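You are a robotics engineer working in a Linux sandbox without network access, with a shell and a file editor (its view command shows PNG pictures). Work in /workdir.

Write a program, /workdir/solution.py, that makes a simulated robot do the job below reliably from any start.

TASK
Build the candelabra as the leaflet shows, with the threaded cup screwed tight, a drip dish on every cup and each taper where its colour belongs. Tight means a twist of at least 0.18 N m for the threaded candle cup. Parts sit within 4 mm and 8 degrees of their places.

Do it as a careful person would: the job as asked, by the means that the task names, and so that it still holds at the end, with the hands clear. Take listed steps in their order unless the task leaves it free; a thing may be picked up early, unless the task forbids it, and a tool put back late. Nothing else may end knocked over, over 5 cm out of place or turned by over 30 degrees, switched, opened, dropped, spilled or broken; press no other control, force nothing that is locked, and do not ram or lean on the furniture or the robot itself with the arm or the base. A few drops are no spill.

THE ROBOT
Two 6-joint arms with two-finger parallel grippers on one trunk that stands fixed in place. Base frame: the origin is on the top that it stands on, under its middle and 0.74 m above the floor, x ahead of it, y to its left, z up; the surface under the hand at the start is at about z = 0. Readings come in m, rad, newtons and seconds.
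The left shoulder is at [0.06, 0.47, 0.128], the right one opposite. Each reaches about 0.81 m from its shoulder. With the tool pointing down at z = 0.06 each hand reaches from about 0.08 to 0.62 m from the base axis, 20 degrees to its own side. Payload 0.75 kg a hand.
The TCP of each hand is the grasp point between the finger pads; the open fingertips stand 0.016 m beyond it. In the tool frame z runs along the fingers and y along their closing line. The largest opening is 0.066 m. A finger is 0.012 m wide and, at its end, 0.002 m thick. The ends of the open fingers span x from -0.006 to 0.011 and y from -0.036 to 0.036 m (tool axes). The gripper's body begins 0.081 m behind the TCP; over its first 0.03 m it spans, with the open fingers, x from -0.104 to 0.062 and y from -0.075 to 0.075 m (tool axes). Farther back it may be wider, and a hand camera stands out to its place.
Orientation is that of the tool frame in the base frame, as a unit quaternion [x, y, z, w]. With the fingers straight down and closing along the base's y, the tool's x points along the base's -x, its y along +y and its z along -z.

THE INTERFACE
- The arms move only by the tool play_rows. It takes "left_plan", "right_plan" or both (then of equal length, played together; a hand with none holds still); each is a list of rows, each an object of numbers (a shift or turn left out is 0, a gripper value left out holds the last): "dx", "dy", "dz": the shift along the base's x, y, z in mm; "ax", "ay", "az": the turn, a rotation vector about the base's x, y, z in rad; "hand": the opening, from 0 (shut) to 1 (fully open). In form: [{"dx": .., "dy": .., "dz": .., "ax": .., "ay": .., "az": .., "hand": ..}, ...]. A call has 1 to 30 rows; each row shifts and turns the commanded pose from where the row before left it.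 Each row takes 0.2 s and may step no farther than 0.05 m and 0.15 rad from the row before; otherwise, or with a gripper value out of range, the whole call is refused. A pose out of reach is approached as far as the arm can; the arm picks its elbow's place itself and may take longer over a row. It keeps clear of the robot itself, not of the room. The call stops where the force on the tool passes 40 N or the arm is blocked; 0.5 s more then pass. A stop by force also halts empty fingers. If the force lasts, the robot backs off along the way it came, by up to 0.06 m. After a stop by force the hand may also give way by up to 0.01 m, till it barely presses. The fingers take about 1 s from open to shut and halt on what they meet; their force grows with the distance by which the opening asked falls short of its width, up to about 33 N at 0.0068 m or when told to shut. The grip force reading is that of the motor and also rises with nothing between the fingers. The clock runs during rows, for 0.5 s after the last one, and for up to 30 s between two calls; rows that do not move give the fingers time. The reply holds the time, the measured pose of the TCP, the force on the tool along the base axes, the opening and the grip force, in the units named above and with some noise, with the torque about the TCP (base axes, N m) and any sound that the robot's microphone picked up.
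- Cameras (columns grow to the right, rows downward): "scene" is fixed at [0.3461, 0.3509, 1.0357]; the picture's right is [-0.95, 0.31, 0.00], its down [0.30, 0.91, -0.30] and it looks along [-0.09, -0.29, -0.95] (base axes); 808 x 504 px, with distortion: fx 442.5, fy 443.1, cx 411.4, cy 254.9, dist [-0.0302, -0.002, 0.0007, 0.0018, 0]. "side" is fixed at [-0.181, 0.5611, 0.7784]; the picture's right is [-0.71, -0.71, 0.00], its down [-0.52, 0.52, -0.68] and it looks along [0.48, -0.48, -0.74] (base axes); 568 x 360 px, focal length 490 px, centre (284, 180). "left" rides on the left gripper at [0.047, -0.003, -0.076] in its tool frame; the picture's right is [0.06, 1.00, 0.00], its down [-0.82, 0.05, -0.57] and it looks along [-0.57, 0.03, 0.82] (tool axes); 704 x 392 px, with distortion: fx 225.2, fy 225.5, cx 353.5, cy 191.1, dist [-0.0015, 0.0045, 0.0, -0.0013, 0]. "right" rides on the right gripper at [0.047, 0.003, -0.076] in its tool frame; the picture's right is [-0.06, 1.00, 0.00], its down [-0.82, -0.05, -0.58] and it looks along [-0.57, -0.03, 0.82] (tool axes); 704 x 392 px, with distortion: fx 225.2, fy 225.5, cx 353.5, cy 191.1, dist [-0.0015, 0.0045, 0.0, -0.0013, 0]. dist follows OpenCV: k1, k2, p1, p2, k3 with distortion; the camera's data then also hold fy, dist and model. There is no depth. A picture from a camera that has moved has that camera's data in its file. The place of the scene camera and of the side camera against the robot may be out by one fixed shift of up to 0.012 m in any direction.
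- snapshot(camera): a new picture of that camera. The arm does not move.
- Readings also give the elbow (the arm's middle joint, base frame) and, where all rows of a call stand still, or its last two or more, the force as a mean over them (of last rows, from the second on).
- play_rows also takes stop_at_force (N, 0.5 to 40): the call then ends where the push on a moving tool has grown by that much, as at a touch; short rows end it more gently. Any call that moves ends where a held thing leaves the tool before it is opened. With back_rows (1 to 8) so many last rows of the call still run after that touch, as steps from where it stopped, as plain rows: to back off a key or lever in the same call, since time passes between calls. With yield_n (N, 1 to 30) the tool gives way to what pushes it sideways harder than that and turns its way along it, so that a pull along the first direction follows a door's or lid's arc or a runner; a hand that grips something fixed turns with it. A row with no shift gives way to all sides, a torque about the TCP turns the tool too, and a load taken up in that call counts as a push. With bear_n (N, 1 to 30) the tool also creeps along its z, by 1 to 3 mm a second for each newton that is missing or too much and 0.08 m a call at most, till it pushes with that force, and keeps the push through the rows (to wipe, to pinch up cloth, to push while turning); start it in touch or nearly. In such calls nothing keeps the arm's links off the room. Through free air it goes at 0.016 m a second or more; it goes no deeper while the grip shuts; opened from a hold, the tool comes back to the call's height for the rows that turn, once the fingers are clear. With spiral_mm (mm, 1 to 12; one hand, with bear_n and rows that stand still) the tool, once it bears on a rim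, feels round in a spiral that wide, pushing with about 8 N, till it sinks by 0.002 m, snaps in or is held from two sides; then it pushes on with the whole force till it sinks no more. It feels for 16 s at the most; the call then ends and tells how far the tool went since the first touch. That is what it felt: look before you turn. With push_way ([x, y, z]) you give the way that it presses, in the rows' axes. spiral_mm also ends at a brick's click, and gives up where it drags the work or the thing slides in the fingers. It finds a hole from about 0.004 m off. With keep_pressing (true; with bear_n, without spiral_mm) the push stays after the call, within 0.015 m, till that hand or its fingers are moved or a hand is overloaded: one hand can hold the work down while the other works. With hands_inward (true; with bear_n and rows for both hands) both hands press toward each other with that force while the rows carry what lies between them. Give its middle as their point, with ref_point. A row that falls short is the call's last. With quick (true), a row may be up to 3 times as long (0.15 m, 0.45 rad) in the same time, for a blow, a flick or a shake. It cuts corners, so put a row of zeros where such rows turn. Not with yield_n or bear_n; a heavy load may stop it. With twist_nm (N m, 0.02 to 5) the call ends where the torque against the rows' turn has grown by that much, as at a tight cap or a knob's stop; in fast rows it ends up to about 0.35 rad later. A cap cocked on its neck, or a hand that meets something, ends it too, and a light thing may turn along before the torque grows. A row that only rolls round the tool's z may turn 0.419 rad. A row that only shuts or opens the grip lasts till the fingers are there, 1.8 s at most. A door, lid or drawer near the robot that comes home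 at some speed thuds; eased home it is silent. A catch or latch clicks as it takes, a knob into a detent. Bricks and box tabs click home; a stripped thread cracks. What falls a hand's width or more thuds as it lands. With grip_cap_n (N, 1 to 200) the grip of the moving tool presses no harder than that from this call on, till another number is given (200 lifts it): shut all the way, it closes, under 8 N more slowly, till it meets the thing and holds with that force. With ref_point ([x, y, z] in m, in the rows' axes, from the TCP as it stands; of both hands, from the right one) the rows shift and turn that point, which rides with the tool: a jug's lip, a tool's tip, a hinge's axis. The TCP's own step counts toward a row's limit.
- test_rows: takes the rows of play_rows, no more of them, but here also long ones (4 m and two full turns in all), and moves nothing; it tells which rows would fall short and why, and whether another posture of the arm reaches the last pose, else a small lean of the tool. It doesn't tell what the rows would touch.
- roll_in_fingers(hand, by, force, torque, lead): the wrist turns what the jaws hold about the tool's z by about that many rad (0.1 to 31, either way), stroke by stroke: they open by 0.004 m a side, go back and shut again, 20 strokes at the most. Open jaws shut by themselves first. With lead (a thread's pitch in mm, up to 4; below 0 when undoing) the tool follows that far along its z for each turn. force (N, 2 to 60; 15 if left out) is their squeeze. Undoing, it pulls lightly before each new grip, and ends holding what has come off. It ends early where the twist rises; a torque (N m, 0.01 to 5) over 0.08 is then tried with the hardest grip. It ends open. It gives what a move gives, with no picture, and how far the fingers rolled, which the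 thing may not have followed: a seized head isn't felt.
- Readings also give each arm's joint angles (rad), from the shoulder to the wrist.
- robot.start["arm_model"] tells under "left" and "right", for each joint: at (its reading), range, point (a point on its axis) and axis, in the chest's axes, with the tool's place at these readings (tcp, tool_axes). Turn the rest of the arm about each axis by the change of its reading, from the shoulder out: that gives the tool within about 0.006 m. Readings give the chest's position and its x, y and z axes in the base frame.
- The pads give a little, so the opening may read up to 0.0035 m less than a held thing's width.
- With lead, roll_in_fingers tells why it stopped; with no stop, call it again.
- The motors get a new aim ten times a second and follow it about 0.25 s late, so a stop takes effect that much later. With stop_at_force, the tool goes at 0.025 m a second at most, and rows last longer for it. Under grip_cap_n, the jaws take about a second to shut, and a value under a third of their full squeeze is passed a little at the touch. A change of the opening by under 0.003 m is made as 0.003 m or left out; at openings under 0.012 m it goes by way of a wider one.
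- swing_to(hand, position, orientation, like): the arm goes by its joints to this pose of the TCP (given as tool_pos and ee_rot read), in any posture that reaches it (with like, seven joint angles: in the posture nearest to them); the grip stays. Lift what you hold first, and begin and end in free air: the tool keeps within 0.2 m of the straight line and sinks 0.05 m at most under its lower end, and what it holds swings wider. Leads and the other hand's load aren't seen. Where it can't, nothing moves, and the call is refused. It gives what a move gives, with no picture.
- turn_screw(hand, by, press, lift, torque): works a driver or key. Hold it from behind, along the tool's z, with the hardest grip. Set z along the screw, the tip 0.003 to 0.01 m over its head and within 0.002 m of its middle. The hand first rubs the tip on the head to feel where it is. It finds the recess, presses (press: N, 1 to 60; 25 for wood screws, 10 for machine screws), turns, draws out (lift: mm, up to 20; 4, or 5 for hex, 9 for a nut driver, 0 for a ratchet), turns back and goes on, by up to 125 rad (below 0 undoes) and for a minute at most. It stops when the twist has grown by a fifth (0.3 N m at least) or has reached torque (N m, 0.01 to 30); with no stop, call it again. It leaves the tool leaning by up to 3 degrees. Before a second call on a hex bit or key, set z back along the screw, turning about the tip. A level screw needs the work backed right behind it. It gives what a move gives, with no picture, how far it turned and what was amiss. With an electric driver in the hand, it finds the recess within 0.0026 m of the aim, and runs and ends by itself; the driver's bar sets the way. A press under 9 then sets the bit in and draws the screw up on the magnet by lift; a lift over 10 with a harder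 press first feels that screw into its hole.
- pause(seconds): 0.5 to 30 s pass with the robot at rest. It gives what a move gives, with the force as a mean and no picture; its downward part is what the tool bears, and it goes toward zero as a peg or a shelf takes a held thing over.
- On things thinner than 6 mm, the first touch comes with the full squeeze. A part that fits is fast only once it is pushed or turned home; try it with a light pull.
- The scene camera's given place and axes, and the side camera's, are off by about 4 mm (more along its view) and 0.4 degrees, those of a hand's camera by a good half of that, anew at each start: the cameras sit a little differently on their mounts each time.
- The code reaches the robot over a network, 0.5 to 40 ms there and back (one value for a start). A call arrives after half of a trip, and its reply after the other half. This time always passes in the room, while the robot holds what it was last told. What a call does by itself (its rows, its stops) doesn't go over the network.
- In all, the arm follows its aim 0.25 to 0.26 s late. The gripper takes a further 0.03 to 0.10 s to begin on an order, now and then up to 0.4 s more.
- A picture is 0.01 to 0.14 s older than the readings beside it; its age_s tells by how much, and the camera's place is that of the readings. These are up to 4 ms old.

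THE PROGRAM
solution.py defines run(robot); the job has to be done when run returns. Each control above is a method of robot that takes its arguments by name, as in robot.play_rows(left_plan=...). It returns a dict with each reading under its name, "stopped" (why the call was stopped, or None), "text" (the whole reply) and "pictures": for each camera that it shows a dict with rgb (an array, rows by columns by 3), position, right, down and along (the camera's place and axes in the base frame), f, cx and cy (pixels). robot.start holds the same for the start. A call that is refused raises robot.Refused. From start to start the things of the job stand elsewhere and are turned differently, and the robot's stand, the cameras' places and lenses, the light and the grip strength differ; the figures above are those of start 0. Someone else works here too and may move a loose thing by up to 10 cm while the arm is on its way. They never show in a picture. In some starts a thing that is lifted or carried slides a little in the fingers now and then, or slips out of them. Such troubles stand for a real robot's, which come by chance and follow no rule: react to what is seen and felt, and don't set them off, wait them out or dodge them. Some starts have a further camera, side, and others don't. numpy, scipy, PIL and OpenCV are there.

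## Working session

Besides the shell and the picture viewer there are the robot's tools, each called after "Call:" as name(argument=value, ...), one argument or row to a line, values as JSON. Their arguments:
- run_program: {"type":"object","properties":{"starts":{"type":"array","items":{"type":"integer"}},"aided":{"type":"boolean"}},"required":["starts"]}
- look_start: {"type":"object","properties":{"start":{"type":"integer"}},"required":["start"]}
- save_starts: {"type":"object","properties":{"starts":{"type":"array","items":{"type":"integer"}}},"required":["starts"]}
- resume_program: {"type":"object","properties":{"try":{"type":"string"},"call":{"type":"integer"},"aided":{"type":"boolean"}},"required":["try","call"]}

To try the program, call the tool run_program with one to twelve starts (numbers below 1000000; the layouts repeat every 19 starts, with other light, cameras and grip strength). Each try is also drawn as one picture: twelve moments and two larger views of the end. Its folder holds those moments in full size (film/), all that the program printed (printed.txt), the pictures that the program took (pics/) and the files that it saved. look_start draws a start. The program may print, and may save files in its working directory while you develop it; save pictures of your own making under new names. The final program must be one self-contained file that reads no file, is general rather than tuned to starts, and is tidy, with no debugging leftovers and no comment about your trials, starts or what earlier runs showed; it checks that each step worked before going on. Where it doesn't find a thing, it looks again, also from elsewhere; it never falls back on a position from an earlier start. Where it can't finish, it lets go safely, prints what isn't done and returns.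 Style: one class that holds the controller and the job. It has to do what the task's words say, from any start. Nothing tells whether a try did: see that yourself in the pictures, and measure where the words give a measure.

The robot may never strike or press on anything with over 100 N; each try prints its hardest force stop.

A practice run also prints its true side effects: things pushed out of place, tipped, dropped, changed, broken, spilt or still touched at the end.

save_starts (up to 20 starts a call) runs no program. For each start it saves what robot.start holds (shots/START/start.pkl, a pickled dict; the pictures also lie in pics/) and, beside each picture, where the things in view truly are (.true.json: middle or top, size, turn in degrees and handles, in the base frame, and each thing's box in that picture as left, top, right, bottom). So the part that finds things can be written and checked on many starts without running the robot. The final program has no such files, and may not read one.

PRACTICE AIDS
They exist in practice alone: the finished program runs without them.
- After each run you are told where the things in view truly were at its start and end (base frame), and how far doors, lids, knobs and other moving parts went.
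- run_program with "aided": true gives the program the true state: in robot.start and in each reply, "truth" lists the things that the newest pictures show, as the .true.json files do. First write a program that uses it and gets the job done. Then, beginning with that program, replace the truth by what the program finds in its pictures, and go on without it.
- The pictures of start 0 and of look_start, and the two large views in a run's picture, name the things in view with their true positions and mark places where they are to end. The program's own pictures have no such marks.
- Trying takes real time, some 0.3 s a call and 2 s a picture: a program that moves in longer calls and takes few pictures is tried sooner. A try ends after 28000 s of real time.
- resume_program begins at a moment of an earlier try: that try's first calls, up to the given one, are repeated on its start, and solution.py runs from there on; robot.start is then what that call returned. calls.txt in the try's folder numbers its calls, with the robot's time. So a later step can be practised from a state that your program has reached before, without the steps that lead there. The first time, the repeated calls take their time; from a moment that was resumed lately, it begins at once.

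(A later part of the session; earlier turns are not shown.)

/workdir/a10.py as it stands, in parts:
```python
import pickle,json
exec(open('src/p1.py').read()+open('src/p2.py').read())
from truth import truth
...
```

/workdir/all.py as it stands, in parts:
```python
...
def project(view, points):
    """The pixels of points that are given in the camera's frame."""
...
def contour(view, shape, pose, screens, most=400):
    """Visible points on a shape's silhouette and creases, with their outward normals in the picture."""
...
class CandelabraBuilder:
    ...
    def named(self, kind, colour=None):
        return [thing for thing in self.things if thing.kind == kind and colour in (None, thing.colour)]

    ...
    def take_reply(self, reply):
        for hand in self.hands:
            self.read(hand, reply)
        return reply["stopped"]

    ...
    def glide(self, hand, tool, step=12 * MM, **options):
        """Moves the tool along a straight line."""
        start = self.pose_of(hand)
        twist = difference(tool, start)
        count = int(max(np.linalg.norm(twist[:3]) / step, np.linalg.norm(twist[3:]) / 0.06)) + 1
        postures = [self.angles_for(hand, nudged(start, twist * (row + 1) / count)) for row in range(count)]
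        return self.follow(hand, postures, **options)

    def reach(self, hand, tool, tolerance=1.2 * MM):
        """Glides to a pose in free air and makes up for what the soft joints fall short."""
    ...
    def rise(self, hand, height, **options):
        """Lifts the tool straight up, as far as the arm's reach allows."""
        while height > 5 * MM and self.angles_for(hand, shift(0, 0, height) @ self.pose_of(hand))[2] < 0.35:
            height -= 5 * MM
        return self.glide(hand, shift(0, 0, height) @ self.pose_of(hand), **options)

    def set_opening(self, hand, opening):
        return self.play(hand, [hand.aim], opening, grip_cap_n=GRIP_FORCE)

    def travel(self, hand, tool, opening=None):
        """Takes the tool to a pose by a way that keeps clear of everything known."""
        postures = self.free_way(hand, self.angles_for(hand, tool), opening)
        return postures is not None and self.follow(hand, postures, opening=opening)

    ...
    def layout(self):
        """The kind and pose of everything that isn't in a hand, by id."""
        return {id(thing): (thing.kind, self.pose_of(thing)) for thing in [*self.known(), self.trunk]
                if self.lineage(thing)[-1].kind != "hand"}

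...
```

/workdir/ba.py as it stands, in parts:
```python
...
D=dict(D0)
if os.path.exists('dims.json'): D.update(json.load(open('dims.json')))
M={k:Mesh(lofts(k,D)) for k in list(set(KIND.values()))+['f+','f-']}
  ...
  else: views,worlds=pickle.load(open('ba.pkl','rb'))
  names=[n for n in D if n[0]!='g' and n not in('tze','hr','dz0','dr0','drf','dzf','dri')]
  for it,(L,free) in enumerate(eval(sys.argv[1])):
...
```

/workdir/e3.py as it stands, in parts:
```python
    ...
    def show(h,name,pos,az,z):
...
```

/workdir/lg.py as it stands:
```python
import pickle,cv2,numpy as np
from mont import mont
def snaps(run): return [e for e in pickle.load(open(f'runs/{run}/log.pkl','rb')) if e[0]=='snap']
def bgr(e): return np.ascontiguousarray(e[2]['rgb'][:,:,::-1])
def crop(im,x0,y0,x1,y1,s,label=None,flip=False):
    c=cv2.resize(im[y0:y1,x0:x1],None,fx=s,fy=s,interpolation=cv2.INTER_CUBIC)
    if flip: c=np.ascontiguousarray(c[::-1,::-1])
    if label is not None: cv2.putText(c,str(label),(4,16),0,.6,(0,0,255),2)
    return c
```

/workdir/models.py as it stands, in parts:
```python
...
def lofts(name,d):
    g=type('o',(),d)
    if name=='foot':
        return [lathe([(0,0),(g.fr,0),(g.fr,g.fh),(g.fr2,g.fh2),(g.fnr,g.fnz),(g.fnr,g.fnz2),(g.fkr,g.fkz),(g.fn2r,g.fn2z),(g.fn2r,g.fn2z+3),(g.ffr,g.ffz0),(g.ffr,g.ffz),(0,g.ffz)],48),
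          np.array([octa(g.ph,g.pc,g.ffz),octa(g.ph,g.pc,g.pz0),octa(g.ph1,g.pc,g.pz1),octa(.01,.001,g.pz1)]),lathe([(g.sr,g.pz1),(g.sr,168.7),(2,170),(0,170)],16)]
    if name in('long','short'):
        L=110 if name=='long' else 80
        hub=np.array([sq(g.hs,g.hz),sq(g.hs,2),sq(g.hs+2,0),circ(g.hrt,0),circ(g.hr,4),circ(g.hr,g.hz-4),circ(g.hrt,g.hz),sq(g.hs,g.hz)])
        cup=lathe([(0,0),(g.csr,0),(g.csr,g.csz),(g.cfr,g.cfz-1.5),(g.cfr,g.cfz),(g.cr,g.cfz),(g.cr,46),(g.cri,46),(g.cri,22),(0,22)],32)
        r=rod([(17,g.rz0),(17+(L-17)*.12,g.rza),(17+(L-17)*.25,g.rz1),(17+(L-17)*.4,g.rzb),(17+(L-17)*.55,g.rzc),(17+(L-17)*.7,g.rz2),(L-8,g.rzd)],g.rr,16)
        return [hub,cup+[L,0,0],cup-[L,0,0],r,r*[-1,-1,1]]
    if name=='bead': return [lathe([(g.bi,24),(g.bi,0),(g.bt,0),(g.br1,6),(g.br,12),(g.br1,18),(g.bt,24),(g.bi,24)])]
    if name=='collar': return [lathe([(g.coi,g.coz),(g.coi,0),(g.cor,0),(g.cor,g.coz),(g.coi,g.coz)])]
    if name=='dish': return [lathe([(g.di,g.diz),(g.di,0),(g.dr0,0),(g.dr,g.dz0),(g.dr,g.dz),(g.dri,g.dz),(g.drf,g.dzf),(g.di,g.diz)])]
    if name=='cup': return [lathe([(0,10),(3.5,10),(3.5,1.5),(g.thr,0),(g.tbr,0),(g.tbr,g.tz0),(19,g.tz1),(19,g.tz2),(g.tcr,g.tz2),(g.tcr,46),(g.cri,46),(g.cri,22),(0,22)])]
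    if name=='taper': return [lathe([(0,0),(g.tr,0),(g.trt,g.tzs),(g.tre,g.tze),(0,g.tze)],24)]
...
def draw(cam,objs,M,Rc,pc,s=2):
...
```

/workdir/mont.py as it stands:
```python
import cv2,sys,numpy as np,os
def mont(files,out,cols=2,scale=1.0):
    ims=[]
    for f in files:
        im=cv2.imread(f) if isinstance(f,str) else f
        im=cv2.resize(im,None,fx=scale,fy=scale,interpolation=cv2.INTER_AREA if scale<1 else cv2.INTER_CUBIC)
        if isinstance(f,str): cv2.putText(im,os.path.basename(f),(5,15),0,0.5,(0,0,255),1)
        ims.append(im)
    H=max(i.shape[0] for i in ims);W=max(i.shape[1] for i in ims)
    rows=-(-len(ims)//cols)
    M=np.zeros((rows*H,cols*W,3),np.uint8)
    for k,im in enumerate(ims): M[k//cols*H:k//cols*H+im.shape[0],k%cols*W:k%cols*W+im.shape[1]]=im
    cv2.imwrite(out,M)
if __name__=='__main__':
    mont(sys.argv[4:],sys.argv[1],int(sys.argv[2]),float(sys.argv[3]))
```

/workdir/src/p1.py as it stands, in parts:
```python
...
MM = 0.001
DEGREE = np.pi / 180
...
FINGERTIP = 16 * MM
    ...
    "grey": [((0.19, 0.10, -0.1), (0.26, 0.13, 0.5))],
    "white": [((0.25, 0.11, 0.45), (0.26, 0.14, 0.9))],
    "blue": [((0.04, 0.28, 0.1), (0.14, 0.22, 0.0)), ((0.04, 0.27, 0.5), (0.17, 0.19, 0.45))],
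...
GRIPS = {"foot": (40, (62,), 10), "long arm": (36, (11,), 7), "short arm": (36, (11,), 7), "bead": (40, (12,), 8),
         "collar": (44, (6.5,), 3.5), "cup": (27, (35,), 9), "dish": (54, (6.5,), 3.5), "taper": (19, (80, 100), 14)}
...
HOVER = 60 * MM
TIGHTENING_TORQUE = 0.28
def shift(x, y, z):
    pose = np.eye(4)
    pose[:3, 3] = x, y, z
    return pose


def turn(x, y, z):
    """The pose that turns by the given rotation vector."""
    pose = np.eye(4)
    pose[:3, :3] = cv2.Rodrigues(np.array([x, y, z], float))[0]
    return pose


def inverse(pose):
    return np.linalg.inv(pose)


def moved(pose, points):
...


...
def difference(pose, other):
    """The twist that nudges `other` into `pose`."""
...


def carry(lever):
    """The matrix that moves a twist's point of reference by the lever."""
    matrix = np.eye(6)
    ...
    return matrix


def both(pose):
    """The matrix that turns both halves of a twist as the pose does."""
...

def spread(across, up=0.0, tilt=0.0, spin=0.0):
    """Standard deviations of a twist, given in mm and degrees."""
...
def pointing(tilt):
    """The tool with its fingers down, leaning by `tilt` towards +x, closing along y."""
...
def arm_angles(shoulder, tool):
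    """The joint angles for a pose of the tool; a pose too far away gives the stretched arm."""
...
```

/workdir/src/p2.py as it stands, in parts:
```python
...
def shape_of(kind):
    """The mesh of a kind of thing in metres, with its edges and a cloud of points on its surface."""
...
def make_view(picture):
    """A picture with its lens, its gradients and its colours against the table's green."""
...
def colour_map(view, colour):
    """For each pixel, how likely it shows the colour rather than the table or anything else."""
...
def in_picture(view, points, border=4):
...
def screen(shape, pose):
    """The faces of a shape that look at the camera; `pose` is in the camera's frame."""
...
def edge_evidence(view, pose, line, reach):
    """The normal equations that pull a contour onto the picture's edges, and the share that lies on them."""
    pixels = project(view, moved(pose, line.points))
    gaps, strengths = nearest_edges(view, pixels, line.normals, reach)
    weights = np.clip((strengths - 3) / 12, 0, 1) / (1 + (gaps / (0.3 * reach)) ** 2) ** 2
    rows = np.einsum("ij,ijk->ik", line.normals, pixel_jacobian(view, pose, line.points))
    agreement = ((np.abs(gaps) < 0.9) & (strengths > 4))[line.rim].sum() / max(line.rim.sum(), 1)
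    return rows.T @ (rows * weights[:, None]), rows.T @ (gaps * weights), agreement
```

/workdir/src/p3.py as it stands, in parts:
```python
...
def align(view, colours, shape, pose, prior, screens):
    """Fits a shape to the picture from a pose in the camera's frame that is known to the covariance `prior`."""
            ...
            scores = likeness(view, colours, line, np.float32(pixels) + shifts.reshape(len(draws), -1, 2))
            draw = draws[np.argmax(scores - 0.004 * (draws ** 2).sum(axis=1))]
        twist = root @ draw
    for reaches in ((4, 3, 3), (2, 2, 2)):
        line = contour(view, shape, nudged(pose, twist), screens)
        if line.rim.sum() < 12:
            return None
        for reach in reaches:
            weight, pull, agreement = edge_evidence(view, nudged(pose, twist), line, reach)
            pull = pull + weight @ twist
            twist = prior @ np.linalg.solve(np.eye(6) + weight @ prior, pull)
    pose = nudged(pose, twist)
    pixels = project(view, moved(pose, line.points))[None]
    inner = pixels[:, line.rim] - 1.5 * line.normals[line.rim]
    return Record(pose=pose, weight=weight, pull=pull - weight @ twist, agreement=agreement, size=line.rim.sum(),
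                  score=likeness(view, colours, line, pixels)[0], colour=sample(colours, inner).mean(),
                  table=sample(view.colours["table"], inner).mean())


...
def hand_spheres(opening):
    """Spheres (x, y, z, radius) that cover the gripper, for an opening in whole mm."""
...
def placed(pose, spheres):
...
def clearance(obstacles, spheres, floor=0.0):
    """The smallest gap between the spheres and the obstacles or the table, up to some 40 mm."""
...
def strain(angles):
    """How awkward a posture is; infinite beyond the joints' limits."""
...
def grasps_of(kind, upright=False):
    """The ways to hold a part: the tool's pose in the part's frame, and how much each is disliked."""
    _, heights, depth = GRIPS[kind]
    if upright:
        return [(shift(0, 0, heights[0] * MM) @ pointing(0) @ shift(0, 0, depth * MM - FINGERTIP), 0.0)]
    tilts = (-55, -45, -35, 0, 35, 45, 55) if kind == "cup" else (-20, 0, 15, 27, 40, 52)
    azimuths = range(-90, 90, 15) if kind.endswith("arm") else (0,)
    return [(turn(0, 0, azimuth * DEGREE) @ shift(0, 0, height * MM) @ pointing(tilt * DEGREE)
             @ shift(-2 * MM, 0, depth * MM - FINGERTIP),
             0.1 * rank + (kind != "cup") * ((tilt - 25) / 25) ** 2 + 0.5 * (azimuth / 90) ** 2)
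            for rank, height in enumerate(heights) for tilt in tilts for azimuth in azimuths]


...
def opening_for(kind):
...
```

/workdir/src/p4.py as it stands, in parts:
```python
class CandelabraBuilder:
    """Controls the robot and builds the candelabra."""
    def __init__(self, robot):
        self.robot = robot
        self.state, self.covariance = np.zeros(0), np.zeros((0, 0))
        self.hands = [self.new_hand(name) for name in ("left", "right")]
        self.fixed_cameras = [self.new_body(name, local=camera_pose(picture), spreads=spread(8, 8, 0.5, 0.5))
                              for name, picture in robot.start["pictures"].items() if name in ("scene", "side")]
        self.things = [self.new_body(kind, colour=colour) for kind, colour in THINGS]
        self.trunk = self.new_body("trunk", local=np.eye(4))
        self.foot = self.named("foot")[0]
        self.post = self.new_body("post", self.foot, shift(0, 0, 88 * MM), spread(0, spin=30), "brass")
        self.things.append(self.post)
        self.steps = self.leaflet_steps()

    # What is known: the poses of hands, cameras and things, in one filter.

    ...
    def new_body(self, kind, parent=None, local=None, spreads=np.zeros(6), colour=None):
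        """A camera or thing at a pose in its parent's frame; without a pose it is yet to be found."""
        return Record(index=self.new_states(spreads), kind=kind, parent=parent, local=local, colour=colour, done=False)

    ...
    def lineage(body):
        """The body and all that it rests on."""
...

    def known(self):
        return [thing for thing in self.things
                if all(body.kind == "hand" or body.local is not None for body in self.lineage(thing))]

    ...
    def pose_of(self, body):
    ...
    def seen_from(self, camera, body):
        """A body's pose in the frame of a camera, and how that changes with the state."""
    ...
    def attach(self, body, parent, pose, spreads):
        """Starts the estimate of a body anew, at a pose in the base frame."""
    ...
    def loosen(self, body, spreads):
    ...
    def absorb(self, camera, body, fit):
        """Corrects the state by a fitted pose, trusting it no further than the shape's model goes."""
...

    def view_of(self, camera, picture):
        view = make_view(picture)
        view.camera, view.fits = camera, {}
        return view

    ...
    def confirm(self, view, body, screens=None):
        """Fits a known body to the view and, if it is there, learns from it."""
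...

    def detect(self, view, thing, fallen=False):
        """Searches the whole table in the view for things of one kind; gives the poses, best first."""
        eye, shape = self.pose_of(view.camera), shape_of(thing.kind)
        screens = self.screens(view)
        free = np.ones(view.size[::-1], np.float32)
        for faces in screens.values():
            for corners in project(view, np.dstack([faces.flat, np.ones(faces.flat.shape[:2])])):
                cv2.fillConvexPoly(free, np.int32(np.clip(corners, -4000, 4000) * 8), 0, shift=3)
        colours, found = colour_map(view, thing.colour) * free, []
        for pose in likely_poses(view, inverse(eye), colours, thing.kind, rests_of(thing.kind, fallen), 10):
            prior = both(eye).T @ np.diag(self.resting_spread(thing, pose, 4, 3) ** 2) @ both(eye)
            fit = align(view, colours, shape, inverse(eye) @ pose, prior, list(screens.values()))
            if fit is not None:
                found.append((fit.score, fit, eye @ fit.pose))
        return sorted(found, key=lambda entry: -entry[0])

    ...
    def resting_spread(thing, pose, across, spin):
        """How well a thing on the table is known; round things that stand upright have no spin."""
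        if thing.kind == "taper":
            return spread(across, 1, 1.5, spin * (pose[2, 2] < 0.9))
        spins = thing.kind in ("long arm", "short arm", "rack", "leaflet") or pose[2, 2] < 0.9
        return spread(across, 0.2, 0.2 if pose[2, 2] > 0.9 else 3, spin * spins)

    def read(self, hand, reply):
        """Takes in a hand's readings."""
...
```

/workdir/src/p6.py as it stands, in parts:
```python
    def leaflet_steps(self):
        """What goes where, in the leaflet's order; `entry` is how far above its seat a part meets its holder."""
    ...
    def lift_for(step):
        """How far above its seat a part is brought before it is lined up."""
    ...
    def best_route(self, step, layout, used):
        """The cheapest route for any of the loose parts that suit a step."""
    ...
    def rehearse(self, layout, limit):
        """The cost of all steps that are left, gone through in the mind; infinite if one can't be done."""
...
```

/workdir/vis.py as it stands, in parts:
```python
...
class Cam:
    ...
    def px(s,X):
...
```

```bash
cd /workdir && python - <<'EOF'
s=open('src/p3.py').read()
s=s.replace("(-55, -45, -35, 0, 35, 45, 55)","(-55, -45, -35, 0, 35, 45, 55, 90, -90)")
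s=s.replace('''                  score=likeness''','''                  support=support, score=likeness''')
s=s.replace("weight, pull, agreement = edge_evidence","weight, pull, agreement, support = edge_evidence")
open('src/p3.py','w').write(s)
s=open('src/p2.py').read()
s=s.replace("rows.T @ (gaps * weights), agreement","rows.T @ (gaps * weights), agreement, weights.mean()")
open('src/p2.py','w').write(s)
s=open('src/p1.py').read()
s=s.replace('''    "white": [''','''    "dark": [((0.22, 0.13, -1.2), (0.23, 0.13, -0.3))],\n    "white": [''')
open('src/p1.py','w').write(s)
s=open('src/p4.py').read()
s=s.replace('''        self.steps = self.leaflet_steps()
''','''        self.steps = self.leaflet_steps()
        self.mirages = []
''')
s=s.replace("colour=colour, done=False)","colour=colour)")
s=s.replace('''    def view_of(self, camera, picture):
        view = make_view(picture)
''','''    def view_of(self, camera):
        view = make_view(self.robot.snapshot(camera=camera.kind)["pictures"][camera.kind])
''')
s=s.replace('''    def detect(self, view''','''    def study(self, view, first=()):
        """Confirms the known things in a view, those given and the largest first."""
        to_camera = inverse(self.pose_of(view.camera))

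        def apparent_size(thing):
            shape = shape_of(thing.kind)
            points = moved(to_camera @ self.pose_of(thing), shape.cloud[::10])
            return in_picture(view, points).mean() * min(shape.radius, 0.07) / np.linalg.norm(points.mean(axis=0))

        sizes = {id(thing): apparent_size(thing) for thing in self.known()}
        things = [thing for thing in self.known() if sizes[id(thing)] * view.focal[0] > 12
                  and (thing is not self.post or self.post_turn_known())]
        things.sort(key=lambda thing: (thing.kind in ("leaflet", "rack"), id(thing) not in map(id, first), -sizes[id(thing)]))
        for _ in range(2):
            screens = self.screens(view)
            things = [thing for thing in things if not self.confirm(view, thing, screens)]

    def post_turn_known(self):
        return self.covariance[self.post.index, self.post.index][5, 5] < (10 * DEGREE) ** 2

    def shows(self, view, thing):
        """Whether the view bore out a thing, judged together with what is built on the same foot."""
        built = self.foot in self.lineage(thing)
        fits = [view.fits.get(id(other)) for other in self.known()
                if other is thing or built and self.foot in self.lineage(other)]
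        return sum(fit.size * (1 if fit.good else -1) for fit in fits if fit is not None) > 0

    def look(self, hand, *wanted):
        """Takes a picture with a hand's camera; gives those of the wanted things that it doesn't show."""
        view = self.view_of(hand.camera)
        roots = [self.foot if self.foot in self.lineage(thing) else thing for thing in wanted]
        self.study(view, roots)
        for thing, root in zip(wanted, roots):
            for doubt in (3, 9):
                if not self.shows(view, thing):
                    self.loosen(root, self.doubt_about(root, doubt))
                    self.study(view, [root])
        return [thing for thing in wanted if not self.shows(view, thing)]

    def doubt_about(self, thing, size):
        """How a thing may have moved unseen, by about `size` mm."""
        if thing.parent is not None and thing.parent.kind == "hand":
            return np.array([size * MM, 0.1 * size * MM, size * MM, 0.5 * size * DEGREE, 2 * size * DEGREE, 0.5 * size * DEGREE])
        return self.resting_spread(thing, self.pose_of(thing), size, size / 2) * [1, 1, 0, 0.3, 0.3, 1]

    def claim(self, view, least=0.62, fallen=False):
        """Searches a view for all things that are missing."""
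        for thing in self.missing():
            for score, fit, pose in self.detect(view, thing, fallen):
                mirage = any(kind == thing.kind and np.linalg.norm(place - pose[:3, 3]) < 0.02 for kind, place in self.mirages)
                if score > least and fit.agreement > 0.3 and not mirage:
                    self.attach(thing, None, pose, self.resting_spread(thing, pose, 60, 15))
                    self.absorb(view.camera, thing, fit)
                    break

    def missing(self):
        return [thing for thing in self.things if thing.local is None]

    def detect(self, view''')
s=s.replace('''("long arm", "short arm", "rack", "leaflet") or''','''("long arm", "short arm", "rack", "leaflet") or''')
s=s.replace("self.foot in self.lineage(thing)","self.is_built(thing)").replace("self.foot in self.lineage(other)","self.is_built(other)")
s=s.replace('''    def known(self):''','''    def is_built(self, thing):
        return self.lineage(thing)[-1] is self.foot

    def known(self):''')
open('src/p4.py','w').write(s)
EOF
cat >> src/p6.py <<'EOF'

    # The job.

    @staticmethod
    def post_of(hand, inward, radius, height):
        """A pose with the fingers down, `inward` degrees round from straight ahead of the shoulder."""
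        way = -np.sign(hand.shoulder[1]) * inward * DEGREE
        return shift(*hand.shoulder[:2], height) @ turn(0, 0, way) @ shift(radius, 0, 0) @ pointing(0)

    def stand_aside(self, hand):
        aside = self.post_of(hand, -30, 0.19, 0.28)
        return np.linalg.norm((self.pose_of(hand) - aside)[:3, 3]) < 0.05 or self.travel(hand, aside)

    def take_turn(self, hand):
        """Clears the other hand out of the way."""
        if not self.stand_aside(self.hands[hand is self.hands[0]]):
            raise RuntimeError("an arm can't get out of the way")

    def calibrate_camera(self, hand, view):
        """Finds where a hand's camera sits from the fingertips that it shows."""
        tips = [self.new_body(finger.kind + "tip", hand, finger.local, colour="dark") for finger in hand.fingers]
        for _ in range(3):
            for tip in tips:
                self.confirm(view, tip, {None: screen(shape_of(tip.kind), np.eye(4))})

    def survey(self):
        for hand in self.hands:
            self.stand_aside(hand)
        for camera in self.fixed_cameras:
            view = self.view_of(camera)
            self.study(view)
            self.claim(view)
        for hand in self.hands:
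            for inward in (20, 70):
                self.travel(hand, self.post_of(hand, inward, 0.22, 0.27))
                view = self.view_of(hand.camera)
                self.calibrate_camera(hand, view)
                self.study(view)
                self.claim(view)
            self.stand_aside(hand)

    def viewpoint(self, hand, point, distance=0.05):
        """A pose from which the hand's camera sees a point well, with the fingertips `distance` short of it."""
        obstacles, options = self.obstacles(self.layout()), []
        for azimuth in range(0, 360, 20):
            for tilt in (10, 27, 45):
                tool = shift(*point) @ turn(0, 0, azimuth * DEGREE) @ pointing(tilt * DEGREE) @ shift(0, 0, -FINGERTIP - distance)
                cost = strain(arm_angles(hand.shoulder, tool)) + ((tilt - 27) / 25) ** 2
                if cost < np.inf and clearance(obstacles, placed(tool, hand_spheres(66))) > 0.02:
                    options.append((cost, tool))
        return min(options, key=lambda option: option[0], default=(None, None))[1]

    def find_post_turn(self):
        """Looks at the square post from close by with both hands to learn how it is turned."""
        for hand in self.hands:
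            tool = self.viewpoint(hand, moved(self.pose_of(self.post), [0, 0, 0.075]), 0.04)
            if tool is None:
                continue
            self.take_turn(hand)
            self.travel(hand, tool)
            view = self.view_of(hand.camera)
            self.study(view, [self.foot])
            if not self.post_turn_known():
                screens = [faces for key, faces in self.screens(view).items() if key != id(self.post)]
                pose, jacobian = self.seen_from(view.camera, self.foot)
                prior = carry(88 * MM * pose[:3, 2]) @ jacobian
                prior = prior @ self.covariance @ prior.T + both(pose) @ np.diag(spread(0.3, 0.3, 0, 5) ** 2) @ both(pose).T
                fits = [align(view, colour_map(view, "brass"), shape_of("post"),
                              pose @ shift(0, 0, 88 * MM) @ turn(0, 0, yaw * DEGREE), prior, screens) for yaw in range(0, 90, 9)]
                best = max(filter(None, fits), key=lambda fit: fit.support)
                yaw = difference(inverse(pose) @ best.pose, np.eye(4))[5]
                self.attach(self.post, self.foot, self.pose_of(self.foot) @ shift(0, 0, 88 * MM) @ turn(0, 0, yaw), spread(0, spin=5))
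                self.confirm(view, self.post)

    def choose_direction(self):
        """Turns the plan on the square post so that the rest of the job is easiest."""
        best, chosen = np.inf, None
        for quarter in (0, 1):
            pose = self.pose_of(self.post) @ turn(0, 0, quarter * np.pi / 2)
            cost = self.rehearse({**self.layout(), id(self.post): ("post", pose)}, best)
            if cost < best:
                best, chosen = cost, quarter
        if chosen:
            self.post.local = self.post.local @ turn(0, 0, np.pi / 2)

    def holds(self, hand, part):
        return -5 * MM < hand.gap - GRIPS[part.kind][0] * MM < 4 * MM

    def pick(self, leg):
        """Takes a part and lifts it; tells whether it is in the hand."""
        hand, part = leg.hand, leg.part
        grasp = inverse(leg.source) @ leg.take
        self.take_turn(hand)
        if not self.travel(hand, shift(0, 0, HOVER) @ leg.take, opening_for(part.kind)):
            return False
        self.loosen(part, self.doubt_about(part, 1))
        for height in (20 * MM, 0):
            if self.look(hand, part):
                part.local = None
                return False
            if np.linalg.norm((self.pose_of(part) - leg.source)[:3, 3]) > 12 * MM:
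                return False
            self.reach(hand, shift(0, 0, height) @ self.pose_of(part) @ grasp)
        self.set_opening(hand, 0)
        if not self.holds(hand, part):
            self.set_opening(hand, opening_for(part.kind))
            self.rise(hand, HOVER)
            self.loosen(part, self.doubt_about(part, 5))
            return False
        held = inverse(self.pose_of(hand)) @ self.pose_of(part)
        held[1, 3] -= moved(held, [0, 0, GRIPS[part.kind][1][0] * MM])[1]
        self.attach(part, hand, self.pose_of(hand) @ held, np.array([1.2 * MM, 0.4 * MM, 1.2 * MM, 1.5 * DEGREE, 2 * DEGREE, 1.5 * DEGREE]))
        self.rise(hand, HOVER)
        return self.holds(hand, part) and not self.look(hand, part)

    def put(self, leg, step):
        """Brings the held part to its seat, or without a step to the table, and lets go of it there."""
        hand, part, holder = leg.hand, leg.part, step and step.holder
        place = inverse(leg.frame) @ leg.target

        def seat(height):
            return self.pose_of(holder) @ shift(0, 0, height) @ place

        def tool(height):
            return seat(height) @ inverse(self.pose_of(part)) @ self.pose_of(hand)

        def miss():
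            return both(self.pose_of(holder)).T @ difference(self.pose_of(part), seat(0))

        lift = self.lift_for(step) if step else HOVER
        if not self.travel(hand, tool(lift)):
            return False
        self.loosen(part, self.doubt_about(part, 0.7))
        if step:
            self.loosen(self.foot, spread(1.5))
            if self.look(hand, part, holder):
                return False
            self.reach(hand, tool(lift - 12 * MM))
            tolerance = {"taper": 0.5, "dish": 0.7}.get(part.kind, 1.0) * MM
            for attempt in range(6):
                for _ in range(6):
                    if self.look(hand, part, holder):
                        return False
                    error = miss() - [0, 0, step.entry + 3 * MM, 0, 0, 0]
                    self.note("line", error)
                    if np.hypot(*error[:2]) < tolerance and abs(error[2]) < 1.5 * MM and np.abs(error[3:]).max() < 1.5 * DEGREE:
                        break
                    self.glide(hand, tool(step.entry + 3 * MM), step=4 * MM)
                self.glide(hand, tool(step.entry - 6 * MM), step=2 * MM, touching=True)
                self.loosen(part, self.doubt_about(part, 0.5))
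                self.loosen(self.foot, spread(0.5))
                self.look(hand, part, holder)
                self.note("entered", miss() - [0, 0, step.entry, 0, 0, 0])
                if miss()[2] < step.entry - 2.5 * MM:
                    break
                self.glide(hand, tool(step.entry + 3 * MM), step=4 * MM)
            else:
                return False
        else:
            self.look(hand, part)
            self.reach(hand, tool(8 * MM))
        self.glide(hand, tool(-1.5 * MM), step=4 * MM, touching=True, stop_at_force=18)
        self.note("down", miss())
        if step and part.kind == "cup":
            self.tighten(hand)
        self.set_opening(hand, opening_for(part.kind) - 6)
        if step:
            self.attach(part, holder, seat(0), spread(0.6, 0.6, 1.5, 2 * part.kind.endswith("arm")))
            self.loosen(self.foot, spread(1.5))
            self.loosen(self.post, spread(0, spin=1.5))
        else:
            self.attach(part, None, seat(0), self.resting_spread(part, seat(0), 3, 3))
        self.rise(hand, HOVER)
        self.look(hand, part)
        self.note("left", miss())
        return True

    def tighten(self, hand):
        for _ in range(4):
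            reply = self.robot.roll_in_fingers(hand=hand.name, by=25, force=15, torque=TIGHTENING_TORQUE, lead=1.25)
            self.take_reply(reply)
            self.note(reply["text"])
            if reply["stopped"]:
                break
        hand.lead, hand.aim = np.zeros(6), hand.angles + hand.bias

    def note(self, *values):
        pass

    def build(self):
        self.survey()
        self.find_post_turn()
        self.choose_direction()
        for step in self.steps:
            for _ in range(6):
                if self.missing():
                    for hand in self.hands:
                        self.rise(hand, 0.03)
                    self.survey()
                route = self.best_route(step, self.layout(), {id(other.part) for other in self.steps})
                leg, final = route[0], len(route) == 1
                leg.frame = self.pose_of(step.holder if final else None)
                self.note("leg", step.kind, leg.hand.name, len(route), leg.cost)
                if self.pick(leg):
                    if not self.put(leg, step if final else None):
                        raise RuntimeError("put failed")
                    if final:
                        step.part = leg.part
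                        break
            else:
                raise RuntimeError("failed")


def run(robot):
    CandelabraBuilder(robot).build()
EOF
cat > src/dev.py <<'EOF'


# ---- development tail
import pickle, time, traceback
TN={'foot':'candelabra foot','long arm':'long candelabra arm','short arm':'short candelabra arm','bead':'china bead','collar':'china collar','dish':'drip dish','cup':'threaded candle cup'}
def fmt(v):
    if isinstance(v,np.ndarray) and v.shape==(6,): return '[%.1f %.1f %.1f | %.1f %.1f %.1f]'%(*(v[:3]*1000),*np.degrees(v[3:]))
    return '%.2f'%v if isinstance(v,float) else str(v)
LOG=open('log.txt','w')
class Tap:
    def __init__(s,robot): s.r=robot;s.start=robot.start;s.n=0;s.t=0;s.Refused=robot.Refused;s.calls=[];s.last=None
    def __getattr__(s,name):
        def call(**kw):
            s.n+=1;r=getattr(s.r,name)(**kw);s.t=r.get('time_s',s.t);s.last=r
            s.calls.append((name,kw,{k:v for k,v in r.items() if k!='pictures'}))
            if r.get('stopped'): say('STOP',name,r['stopped'])
            return r
        return call
def say(*v):
    LOG.write('%d %.0fs '%(TAP.n,TAP.t)+' '.join(map(fmt,v))+'\n');LOG.flush()
class Dev(CandelabraBuilder):
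    def note(s,*v): say(*v)
    def view_of(s,camera):
        s.flush();v=super().view_of(camera);pic=dict(TAP.last['pictures'][camera.kind]);pic['rgb']=cv2.imencode('.png',pic['rgb'])[1]
        d={k:x for k,x in s.__dict__.items() if k not in('robot','pending')}
        pickle.dump((d,camera,pic,TAP.last.get('truth')),open('look%03d.pkl'%TAP.n,'wb'));s.pending=(TAP.n,v,TAP.last.get('truth'));return v
    def flush(s):
        if not getattr(s,'pending',None): return
        n,v,T=s.pending;s.pending=None
        LOG.write('   look %d %s: '%(n,v.camera.kind)+' '.join('%s%s%.0f'%(t.kind[:3],'+' if v.fits[id(t)].good else '!',v.fits[id(t)].agreement*100) for t in s.things if v.fits.get(id(t)))+(' MISSING '+','.join(t.kind for t in s.missing()) if s.missing() else '')+'\n')
    def play(s,*a,**k): s.flush();return super().play(*a,**k)
def run(robot):
    global TAP
    TAP=Tap(robot);t0=time.time();c0=time.process_time()
    try:
        b=Dev(TAP);MAIN(b);b.flush()
    except Exception: say(traceback.format_exc());print(traceback.format_exc()[-600:])
    pickle.dump(TAP.calls,open('calls.pkl','wb'))
    pickle.dump({k:x for k,x in b.__dict__.items() if k not in('robot','pending')},open('end.pkl','wb'))
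    say('real %.0f cpu %.0f'%(time.time()-t0,time.process_time()-c0))
def MAIN(b): b.build()
EOF
cat > build.sh <<'EOF'
#!/bin/bash
cd /workdir; if [ "$1" = final ]; then cat src/p?.py > solution.py; else cat src/p?.py src/dev.py $1 > solution.py; fi; python -c "import ast;ast.parse(open('solution.py').read())"
EOF
chmod +x build.sh
cat > m1.py <<'EOF'
def MAIN(b):
    b.survey();b.find_post_turn();say('post',np.degrees(difference(b.pose_of(b.post),np.eye(4))[5])%90)
EOF
./build.sh m1.py
```

```text
(no output)
```

Call:
run_program(
  starts=[3],
  aided=true,
)

```text
start 3: the program ran to its end; ended at 93 s after 26 calls; force stops 0; side effects: none; picture: runs/009_start3/film.png
truly, at the start (base frame, m): candelabra foot middle [0.297, 0.002, 0.085], turned 3.0 degrees; long candelabra arm middle [0.179, 0.248, 0.023], turned 90.0 degrees; china bead middle [0.28, 0.169, 0.012], turned 37.0 degrees; short candelabra arm middle [0.285, 0.327, 0.023], turned 58.0 degrees; china collar middle [0.421, 0.433, 0.005], turned 78.0 degrees; drip dish middle [0.48, 0.027, 0.006], turned 74.0 degrees; blue taper middle [0.42, -0.071, 0.068], turned 0.0 degrees; drip dish middle [0.312, -0.201, 0.006], turned -159.0 degrees; blue taper middle [0.42, -0.227, 0.068], turned 0.0 degrees; drip dish middle [0.594, -0.148, 0.006], turned -112.0 degrees; pink taper middle [0.42, -0.279, 0.068], turned 0.0 degrees; drip dish middle [0.143, -0.089, 0.006], turned -4.0 degrees; pink taper middle [0.42, -0.123, 0.068], turned 0.0 degrees; drip dish middle [0.508, -0.122, 0.006], turned 144.0 degrees; cream taper middle [0.42, -0.175, 0.068], turned 0.0 degrees; threaded candle cup middle [0.412, 0.289, 0.019], turned 72.0 degrees
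truly, at the end (base frame, m): candelabra foot middle [0.297, 0.002, 0.085], turned 3.0 degrees; long candelabra arm middle [0.179, 0.248, 0.023], turned 90.0 degrees; china bead middle [0.28, 0.169, 0.012], turned 37.0 degrees; short candelabra arm middle [0.285, 0.327, 0.023], turned 58.0 degrees; china collar middle [0.421, 0.433, 0.005], turned 78.0 degrees; drip dish middle [0.48, 0.027, 0.006], turned 74.0 degrees; blue taper middle [0.42, -0.071, 0.068], turned 0.0 degrees; drip dish middle [0.312, -0.201, 0.006], turned -159.0 degrees; blue taper middle [0.42, -0.227, 0.068], turned 0.0 degrees; drip dish middle [0.594, -0.148, 0.006], turned -112.0 degrees; pink taper middle [0.42, -0.279, 0.068], turned 0.0 degrees; drip dish middle [0.143, -0.089, 0.006], turned -4.0 degrees; pink taper middle [0.42, -0.123, 0.068], turned 0.0 degrees; drip dish middle [0.508, -0.122, 0.006], turned 144.0 degrees; cream taper middle [0.42, -0.175, 0.068], turned 0.0 degrees; threaded candle cup middle [0.412, 0.289, 0.019], turned 72.0 degrees
```

```bash
cd /workdir; cat runs/009_start3/log.txt
```

```text
   look 5 scene: 
   look 6 side: lea+98 foo+79 lon+67 sho!34 tap+94 tap+94 tap+78 tap+100 tap+100 rac+90
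   look 8 left: lea+100 foo!41 lon+88 sho+89 cup+60 bea+95 col+60
   look 10 left: lea+100 foo!51 lon+86 sho+90 cup+79 bea+98 col+71 tap+85 tap+98 tap+90 tap+98 tap+97 rac+78 dis+68 dis+82 dis+77 dis+62
   look 14 right: foo!52 tap+86 tap+70 rac+62 dis!54 dis+62 dis!21 dis!49
   look 16 right: foo!50 lon+84 sho+69 tap+92 tap+91 rac+86 dis+61 dis+73 dis+64
   look 21 left: foo+81 tap+83 tap+98 tap+100 tap+98 tap+100 rac+70 dis!48 dis+60 dis+57 dis!44 dis+59 pos+89
26 93s post 3.71
   look 26 right: lea+66 foo+78 lon+87 sho+73 cup+88 bea+93 tap+72 tap+70 dis+60 dis!53 pos+86
26 93s real 122 cpu 12
```

```bash
cd /workdir && cat >> dv.py <<'EOF'
import os
def rundir(r): return sorted(glob.glob(f'/workdir/runs/{r}*'))[0] if not os.path.isdir(str(r)) else r
def load(run,n,study=True):
    d,cam,pic,T=pickle.load(open(f'{rundir(run)}/look{n:03d}.pkl','rb'));b=CandelabraBuilder.__new__(CandelabraBuilder);b.__dict__.update(d)
    pic['rgb']=cv2.imdecode(pic['rgb'],-1);v=make_view(pic);v.camera=cam;v.fits={};v.rgb=pic['rgb'];v.truth=T
    if study: b.study(v)
    return b,v
def looks(run): return sorted(int(f[-7:-4]) for f in glob.glob(rundir(run)+'/look*.pkl'))
def zoom(b,v,point,half,size=300,plain=False,flip=False):
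    X=moved(inverse(b.pose_of(v.camera)),np.array(point));c=project(v,X);r=half*v.focal[0]/X[2];s=size/2/r
    im=cv2.warpAffine(v.rgb[:,:,::-1],np.array([[s,0,size/2-c[0]*s],[0,s,size/2-c[1]*s]]),(size,size),flags=cv2.INTER_CUBIC)
    if not plain:
      S=b.screens(v);E=inverse(b.pose_of(v.camera))
      for t in b.known()+(v.camera.parent.fingers if v.camera.parent else []):
        P=E@b.pose_of(t);l=contour(v,shape_of(t.kind),P,[f for k,f in S.items() if k!=id(t)]);f=v.fits.get(id(t))
        for (x,y),rim in zip((project(v,moved(P,l.points))-c)*s+size/2,l.rim):
            if 0<x<size-1 and 0<y<size-1: im[int(y):int(y)+2,int(x):int(x)+2]=(255,255,0) if f is None else ((255,0,255) if rim else (255,0,0)) if f.good else (0,0,255)
    return im
def mid(b,t): return moved(b.pose_of(t),shape_of(t.kind).middle)
EOF
cat > a15.py <<'EOF'
from dv import *
ims=[]
for n in(10,21):
    b,v=load('009',n);ims+=[zoom(b,v,mid(b,b.foot)+[0,0,.02],.1,380)]
    D=[t for t in b.named('dish') if v.fits.get(id(t))];D.sort(key=lambda t:-v.fits[id(t)].size);ims+=[zoom(b,v,mid(b,D[0]),.05,380),zoom(b,v,mid(b,D[0]),.05,380,True)]
mont(ims,'v/a.png',3)
EOF
python a15.py
```

```text
(no output)
```

View /workdir/v/a.png

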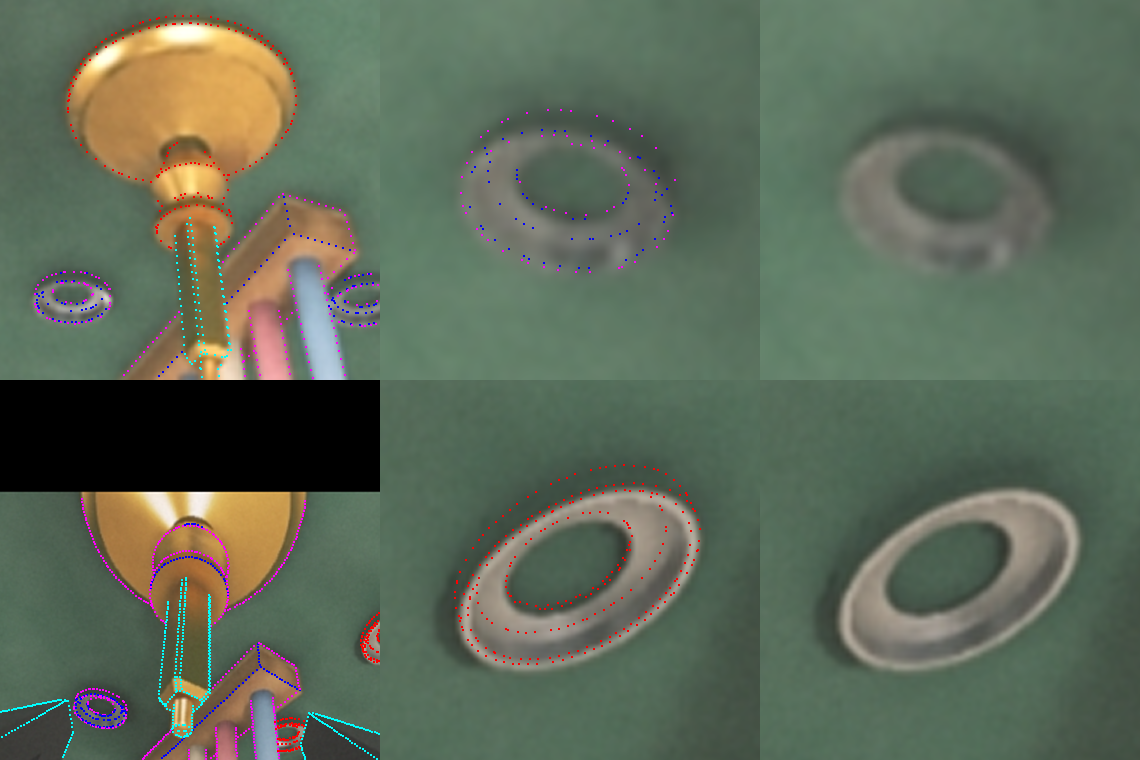

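```bash
cd /workdir && cat > a16.py <<'EOF'
from ba import *
views,worlds=pickle.load(open('ba.pkl','rb'));ims=[]
for kind,half,zc in(('dish',.04,.005),('foot',.09,.03)):
    C=[]
    for v in views:
        for k,R,t in v['objs']:
            if k!=kind: continue
            X=(t+[0,0,zc]-v['p'])@v['R'];uv=v['c'].px(X);d=np.linalg.norm(X);el=np.arcsin((v['p'][2]-zc)/d)
            if X[2]>.05 and 120<uv[0]<584 and 40<uv[1]<260: C.append((d*(.25+np.sin(el)),uv,X[2],v,el))
    C.sort(key=lambda c:c[0])
    for _,c,z,v,el in C[:4]:
        s=150/(half*225/z);im=cv2.warpAffine(v['c'].rgb[:,:,::-1],np.array([[-s,0,150+c[0]*s],[0,-s,150+c[1]*s]]),(300,300),flags=cv2.INTER_CUBIC);cv2.putText(im,'%.0f'%np.degrees(el),(5,20),0,.6,(0,0,255),2);ims.append(im)
mont(ims,'v/a.png',4)
EOF
python a16.py
```

```text
/workdir/a16.py:8: RuntimeWarning: invalid value encountered in arcsin
  X=(t+[0,0,zc]-v['p'])@v['R'];uv=v['c'].px(X);d=np.linalg.norm(X);el=np.arcsin((v['p'][2]-zc)/d)
```

View /workdir/v/a.png

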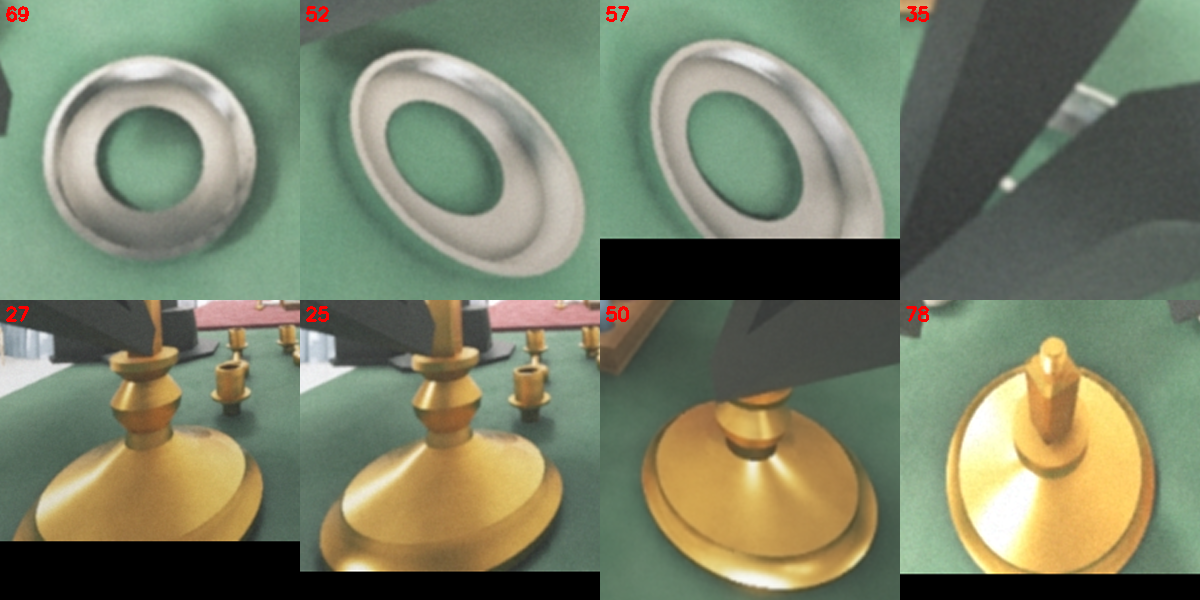

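```bash
cd /workdir && cp dims.json dims0.json && cp ba.pkl ba0.pkl && python - <<'EOF'
import json
s=open('models.py').read()
s=s.replace("(g.fr,g.fh),(g.fr2,g.fh2)","(g.fr,g.fh),(g.fra,g.fha),(g.frb,g.fhb),(g.fr2,g.fh2)")
s=s.replace("(g.dr,g.dz0),(g.dr,g.dz),(g.dri,g.dz),(g.drf,g.dzf),(g.di,g.diz)","(g.dr,g.dz-.8),(g.dr,g.dz),(g.dri,g.dz),(g.drf,g.diz),(g.di,g.diz)")
open('models.py','w').write(s)
D=json.load(open('dims.json'));D.update(fr=66,fh=2.5,fra=63,fha=7,frb=56,fhb=10.5,fr2=55.5,fh2=14,fnr=11,fnz=37,fnz2=46,fkr=19,fkz=60,fn2r=11,fn2z=73,dr0=21,dz=9.5,dri=25,drf=20.5,diz=2,dr=27)
json.dump(D,open('dims.json','w'))
s=open('ba.py').read()
s=s.replace("('tze','hr','dz0','dr0','drf','dzf','dri')","('tze','dz0','dzf')")
open('ba.py','w').write(s)
EOF
time python ba.py "[(4,1)]*3+[(3,1)]*4+[(2,1)]*4" | tail -3
cat > a17.py <<'EOF'
from ba import *
views,worlds=pickle.load(open('ba.pkl','rb'));ims=[]
for kind,half,zc,pick in(('dish',.04,.005,(0,1)),('foot',.09,.05,(0,2))):
    C=[]
    for v in views:
        for k,R,t in v['objs']:
            if k!=kind: continue
            X=(t+[0,0,zc]-v['p'])@v['R'];uv=v['c'].px(X);d=np.linalg.norm(X);el=np.arcsin(min(1,(v['p'][2]-zc)/d))
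            if X[2]>.05 and 120<uv[0]<584 and 40<uv[1]<260: C.append((d*(.25+np.sin(el)),uv,X[2],v,el))
    C.sort(key=lambda c:c[0])
    for _,c,z,v,el in [C[i] for i in pick]:
        s=170/(half*225/z)/4;im=cv2.warpAffine(draw(v['c'],v['objs'],M,v['R'],v['p'],4),np.array([[-s,0,170+c[0]*s*4],[0,-s,170+c[1]*s*4]]),(340,340),flags=cv2.INTER_CUBIC);ims.append(im)
mont(ims,'v/a.png',4)
EOF
python a17.py
```

```text
9 0.271 62958
10 0.266 61421
{'fr': 66.3, 'fh': 6.3, 'fr2': 56.1, 'fh2': 17.5, 'fnr': 13.8, 'fnz': 37.4, 'fkr': 20.0, 'fkz': 62.2, 'fn2r': 12.3, 'fn2z': 74.8, 'ffr': 19.1, 'ffz0': 82.5, 'ffz': 87.5, 'ph': 8.0, 'pc': 1.5, 'pz0': 151.3, 'ph1': 6.0, 'pz1': 155.5, 'sr': 3.7, 'hr': 15.6, 'hrt': 17.2, 'hz': 18.2, 'hs': 8.2, 'cr': 13.5, 'cri': 10.6, 'cfr': 19.1, 'cfz': 20.3, 'cfz0': 19.7, 'csr': 8.6, 'csz': 12.1, 'rr': 3.7, 'rz0': 11.8, 'rx1': 34.0, 'rz1': 19.6, 'rz2': 10.0, 'br': 20.3, 'bt': 16.5, 'bi': 10.6, 'cor': 21.9, 'coi': 10.8, 'coz': 9.4, 'dr': 27.3, 'dz': 8.7, 'dr0': 14.2, 'di': 14.6, 'diz': 1.6, 'dri': 24.7, 'drf': 22.9, 'tbr': 14.9, 'tz0': 13.2, 'tz1': 17.1, 'tz2': 20.2, 'tcr': 13.6, 'tr': 10.9, 'trt': 9.1, 'tzs': 106.1, 'tre': 1.6, 'fnz2': 47.7, 'rza': 16.0, 'rzb': 17.5, 'rzc': 13.3, 'rzd': 7.0, 'br1': 19.7, 'thr': 5.4, 'fra': 63.1, 'fha': 6.2, 'frb': 50.3, 'fhb': 5.0}
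real	0m30.197s
user	0m54.668s
sys	0m1.141s
```

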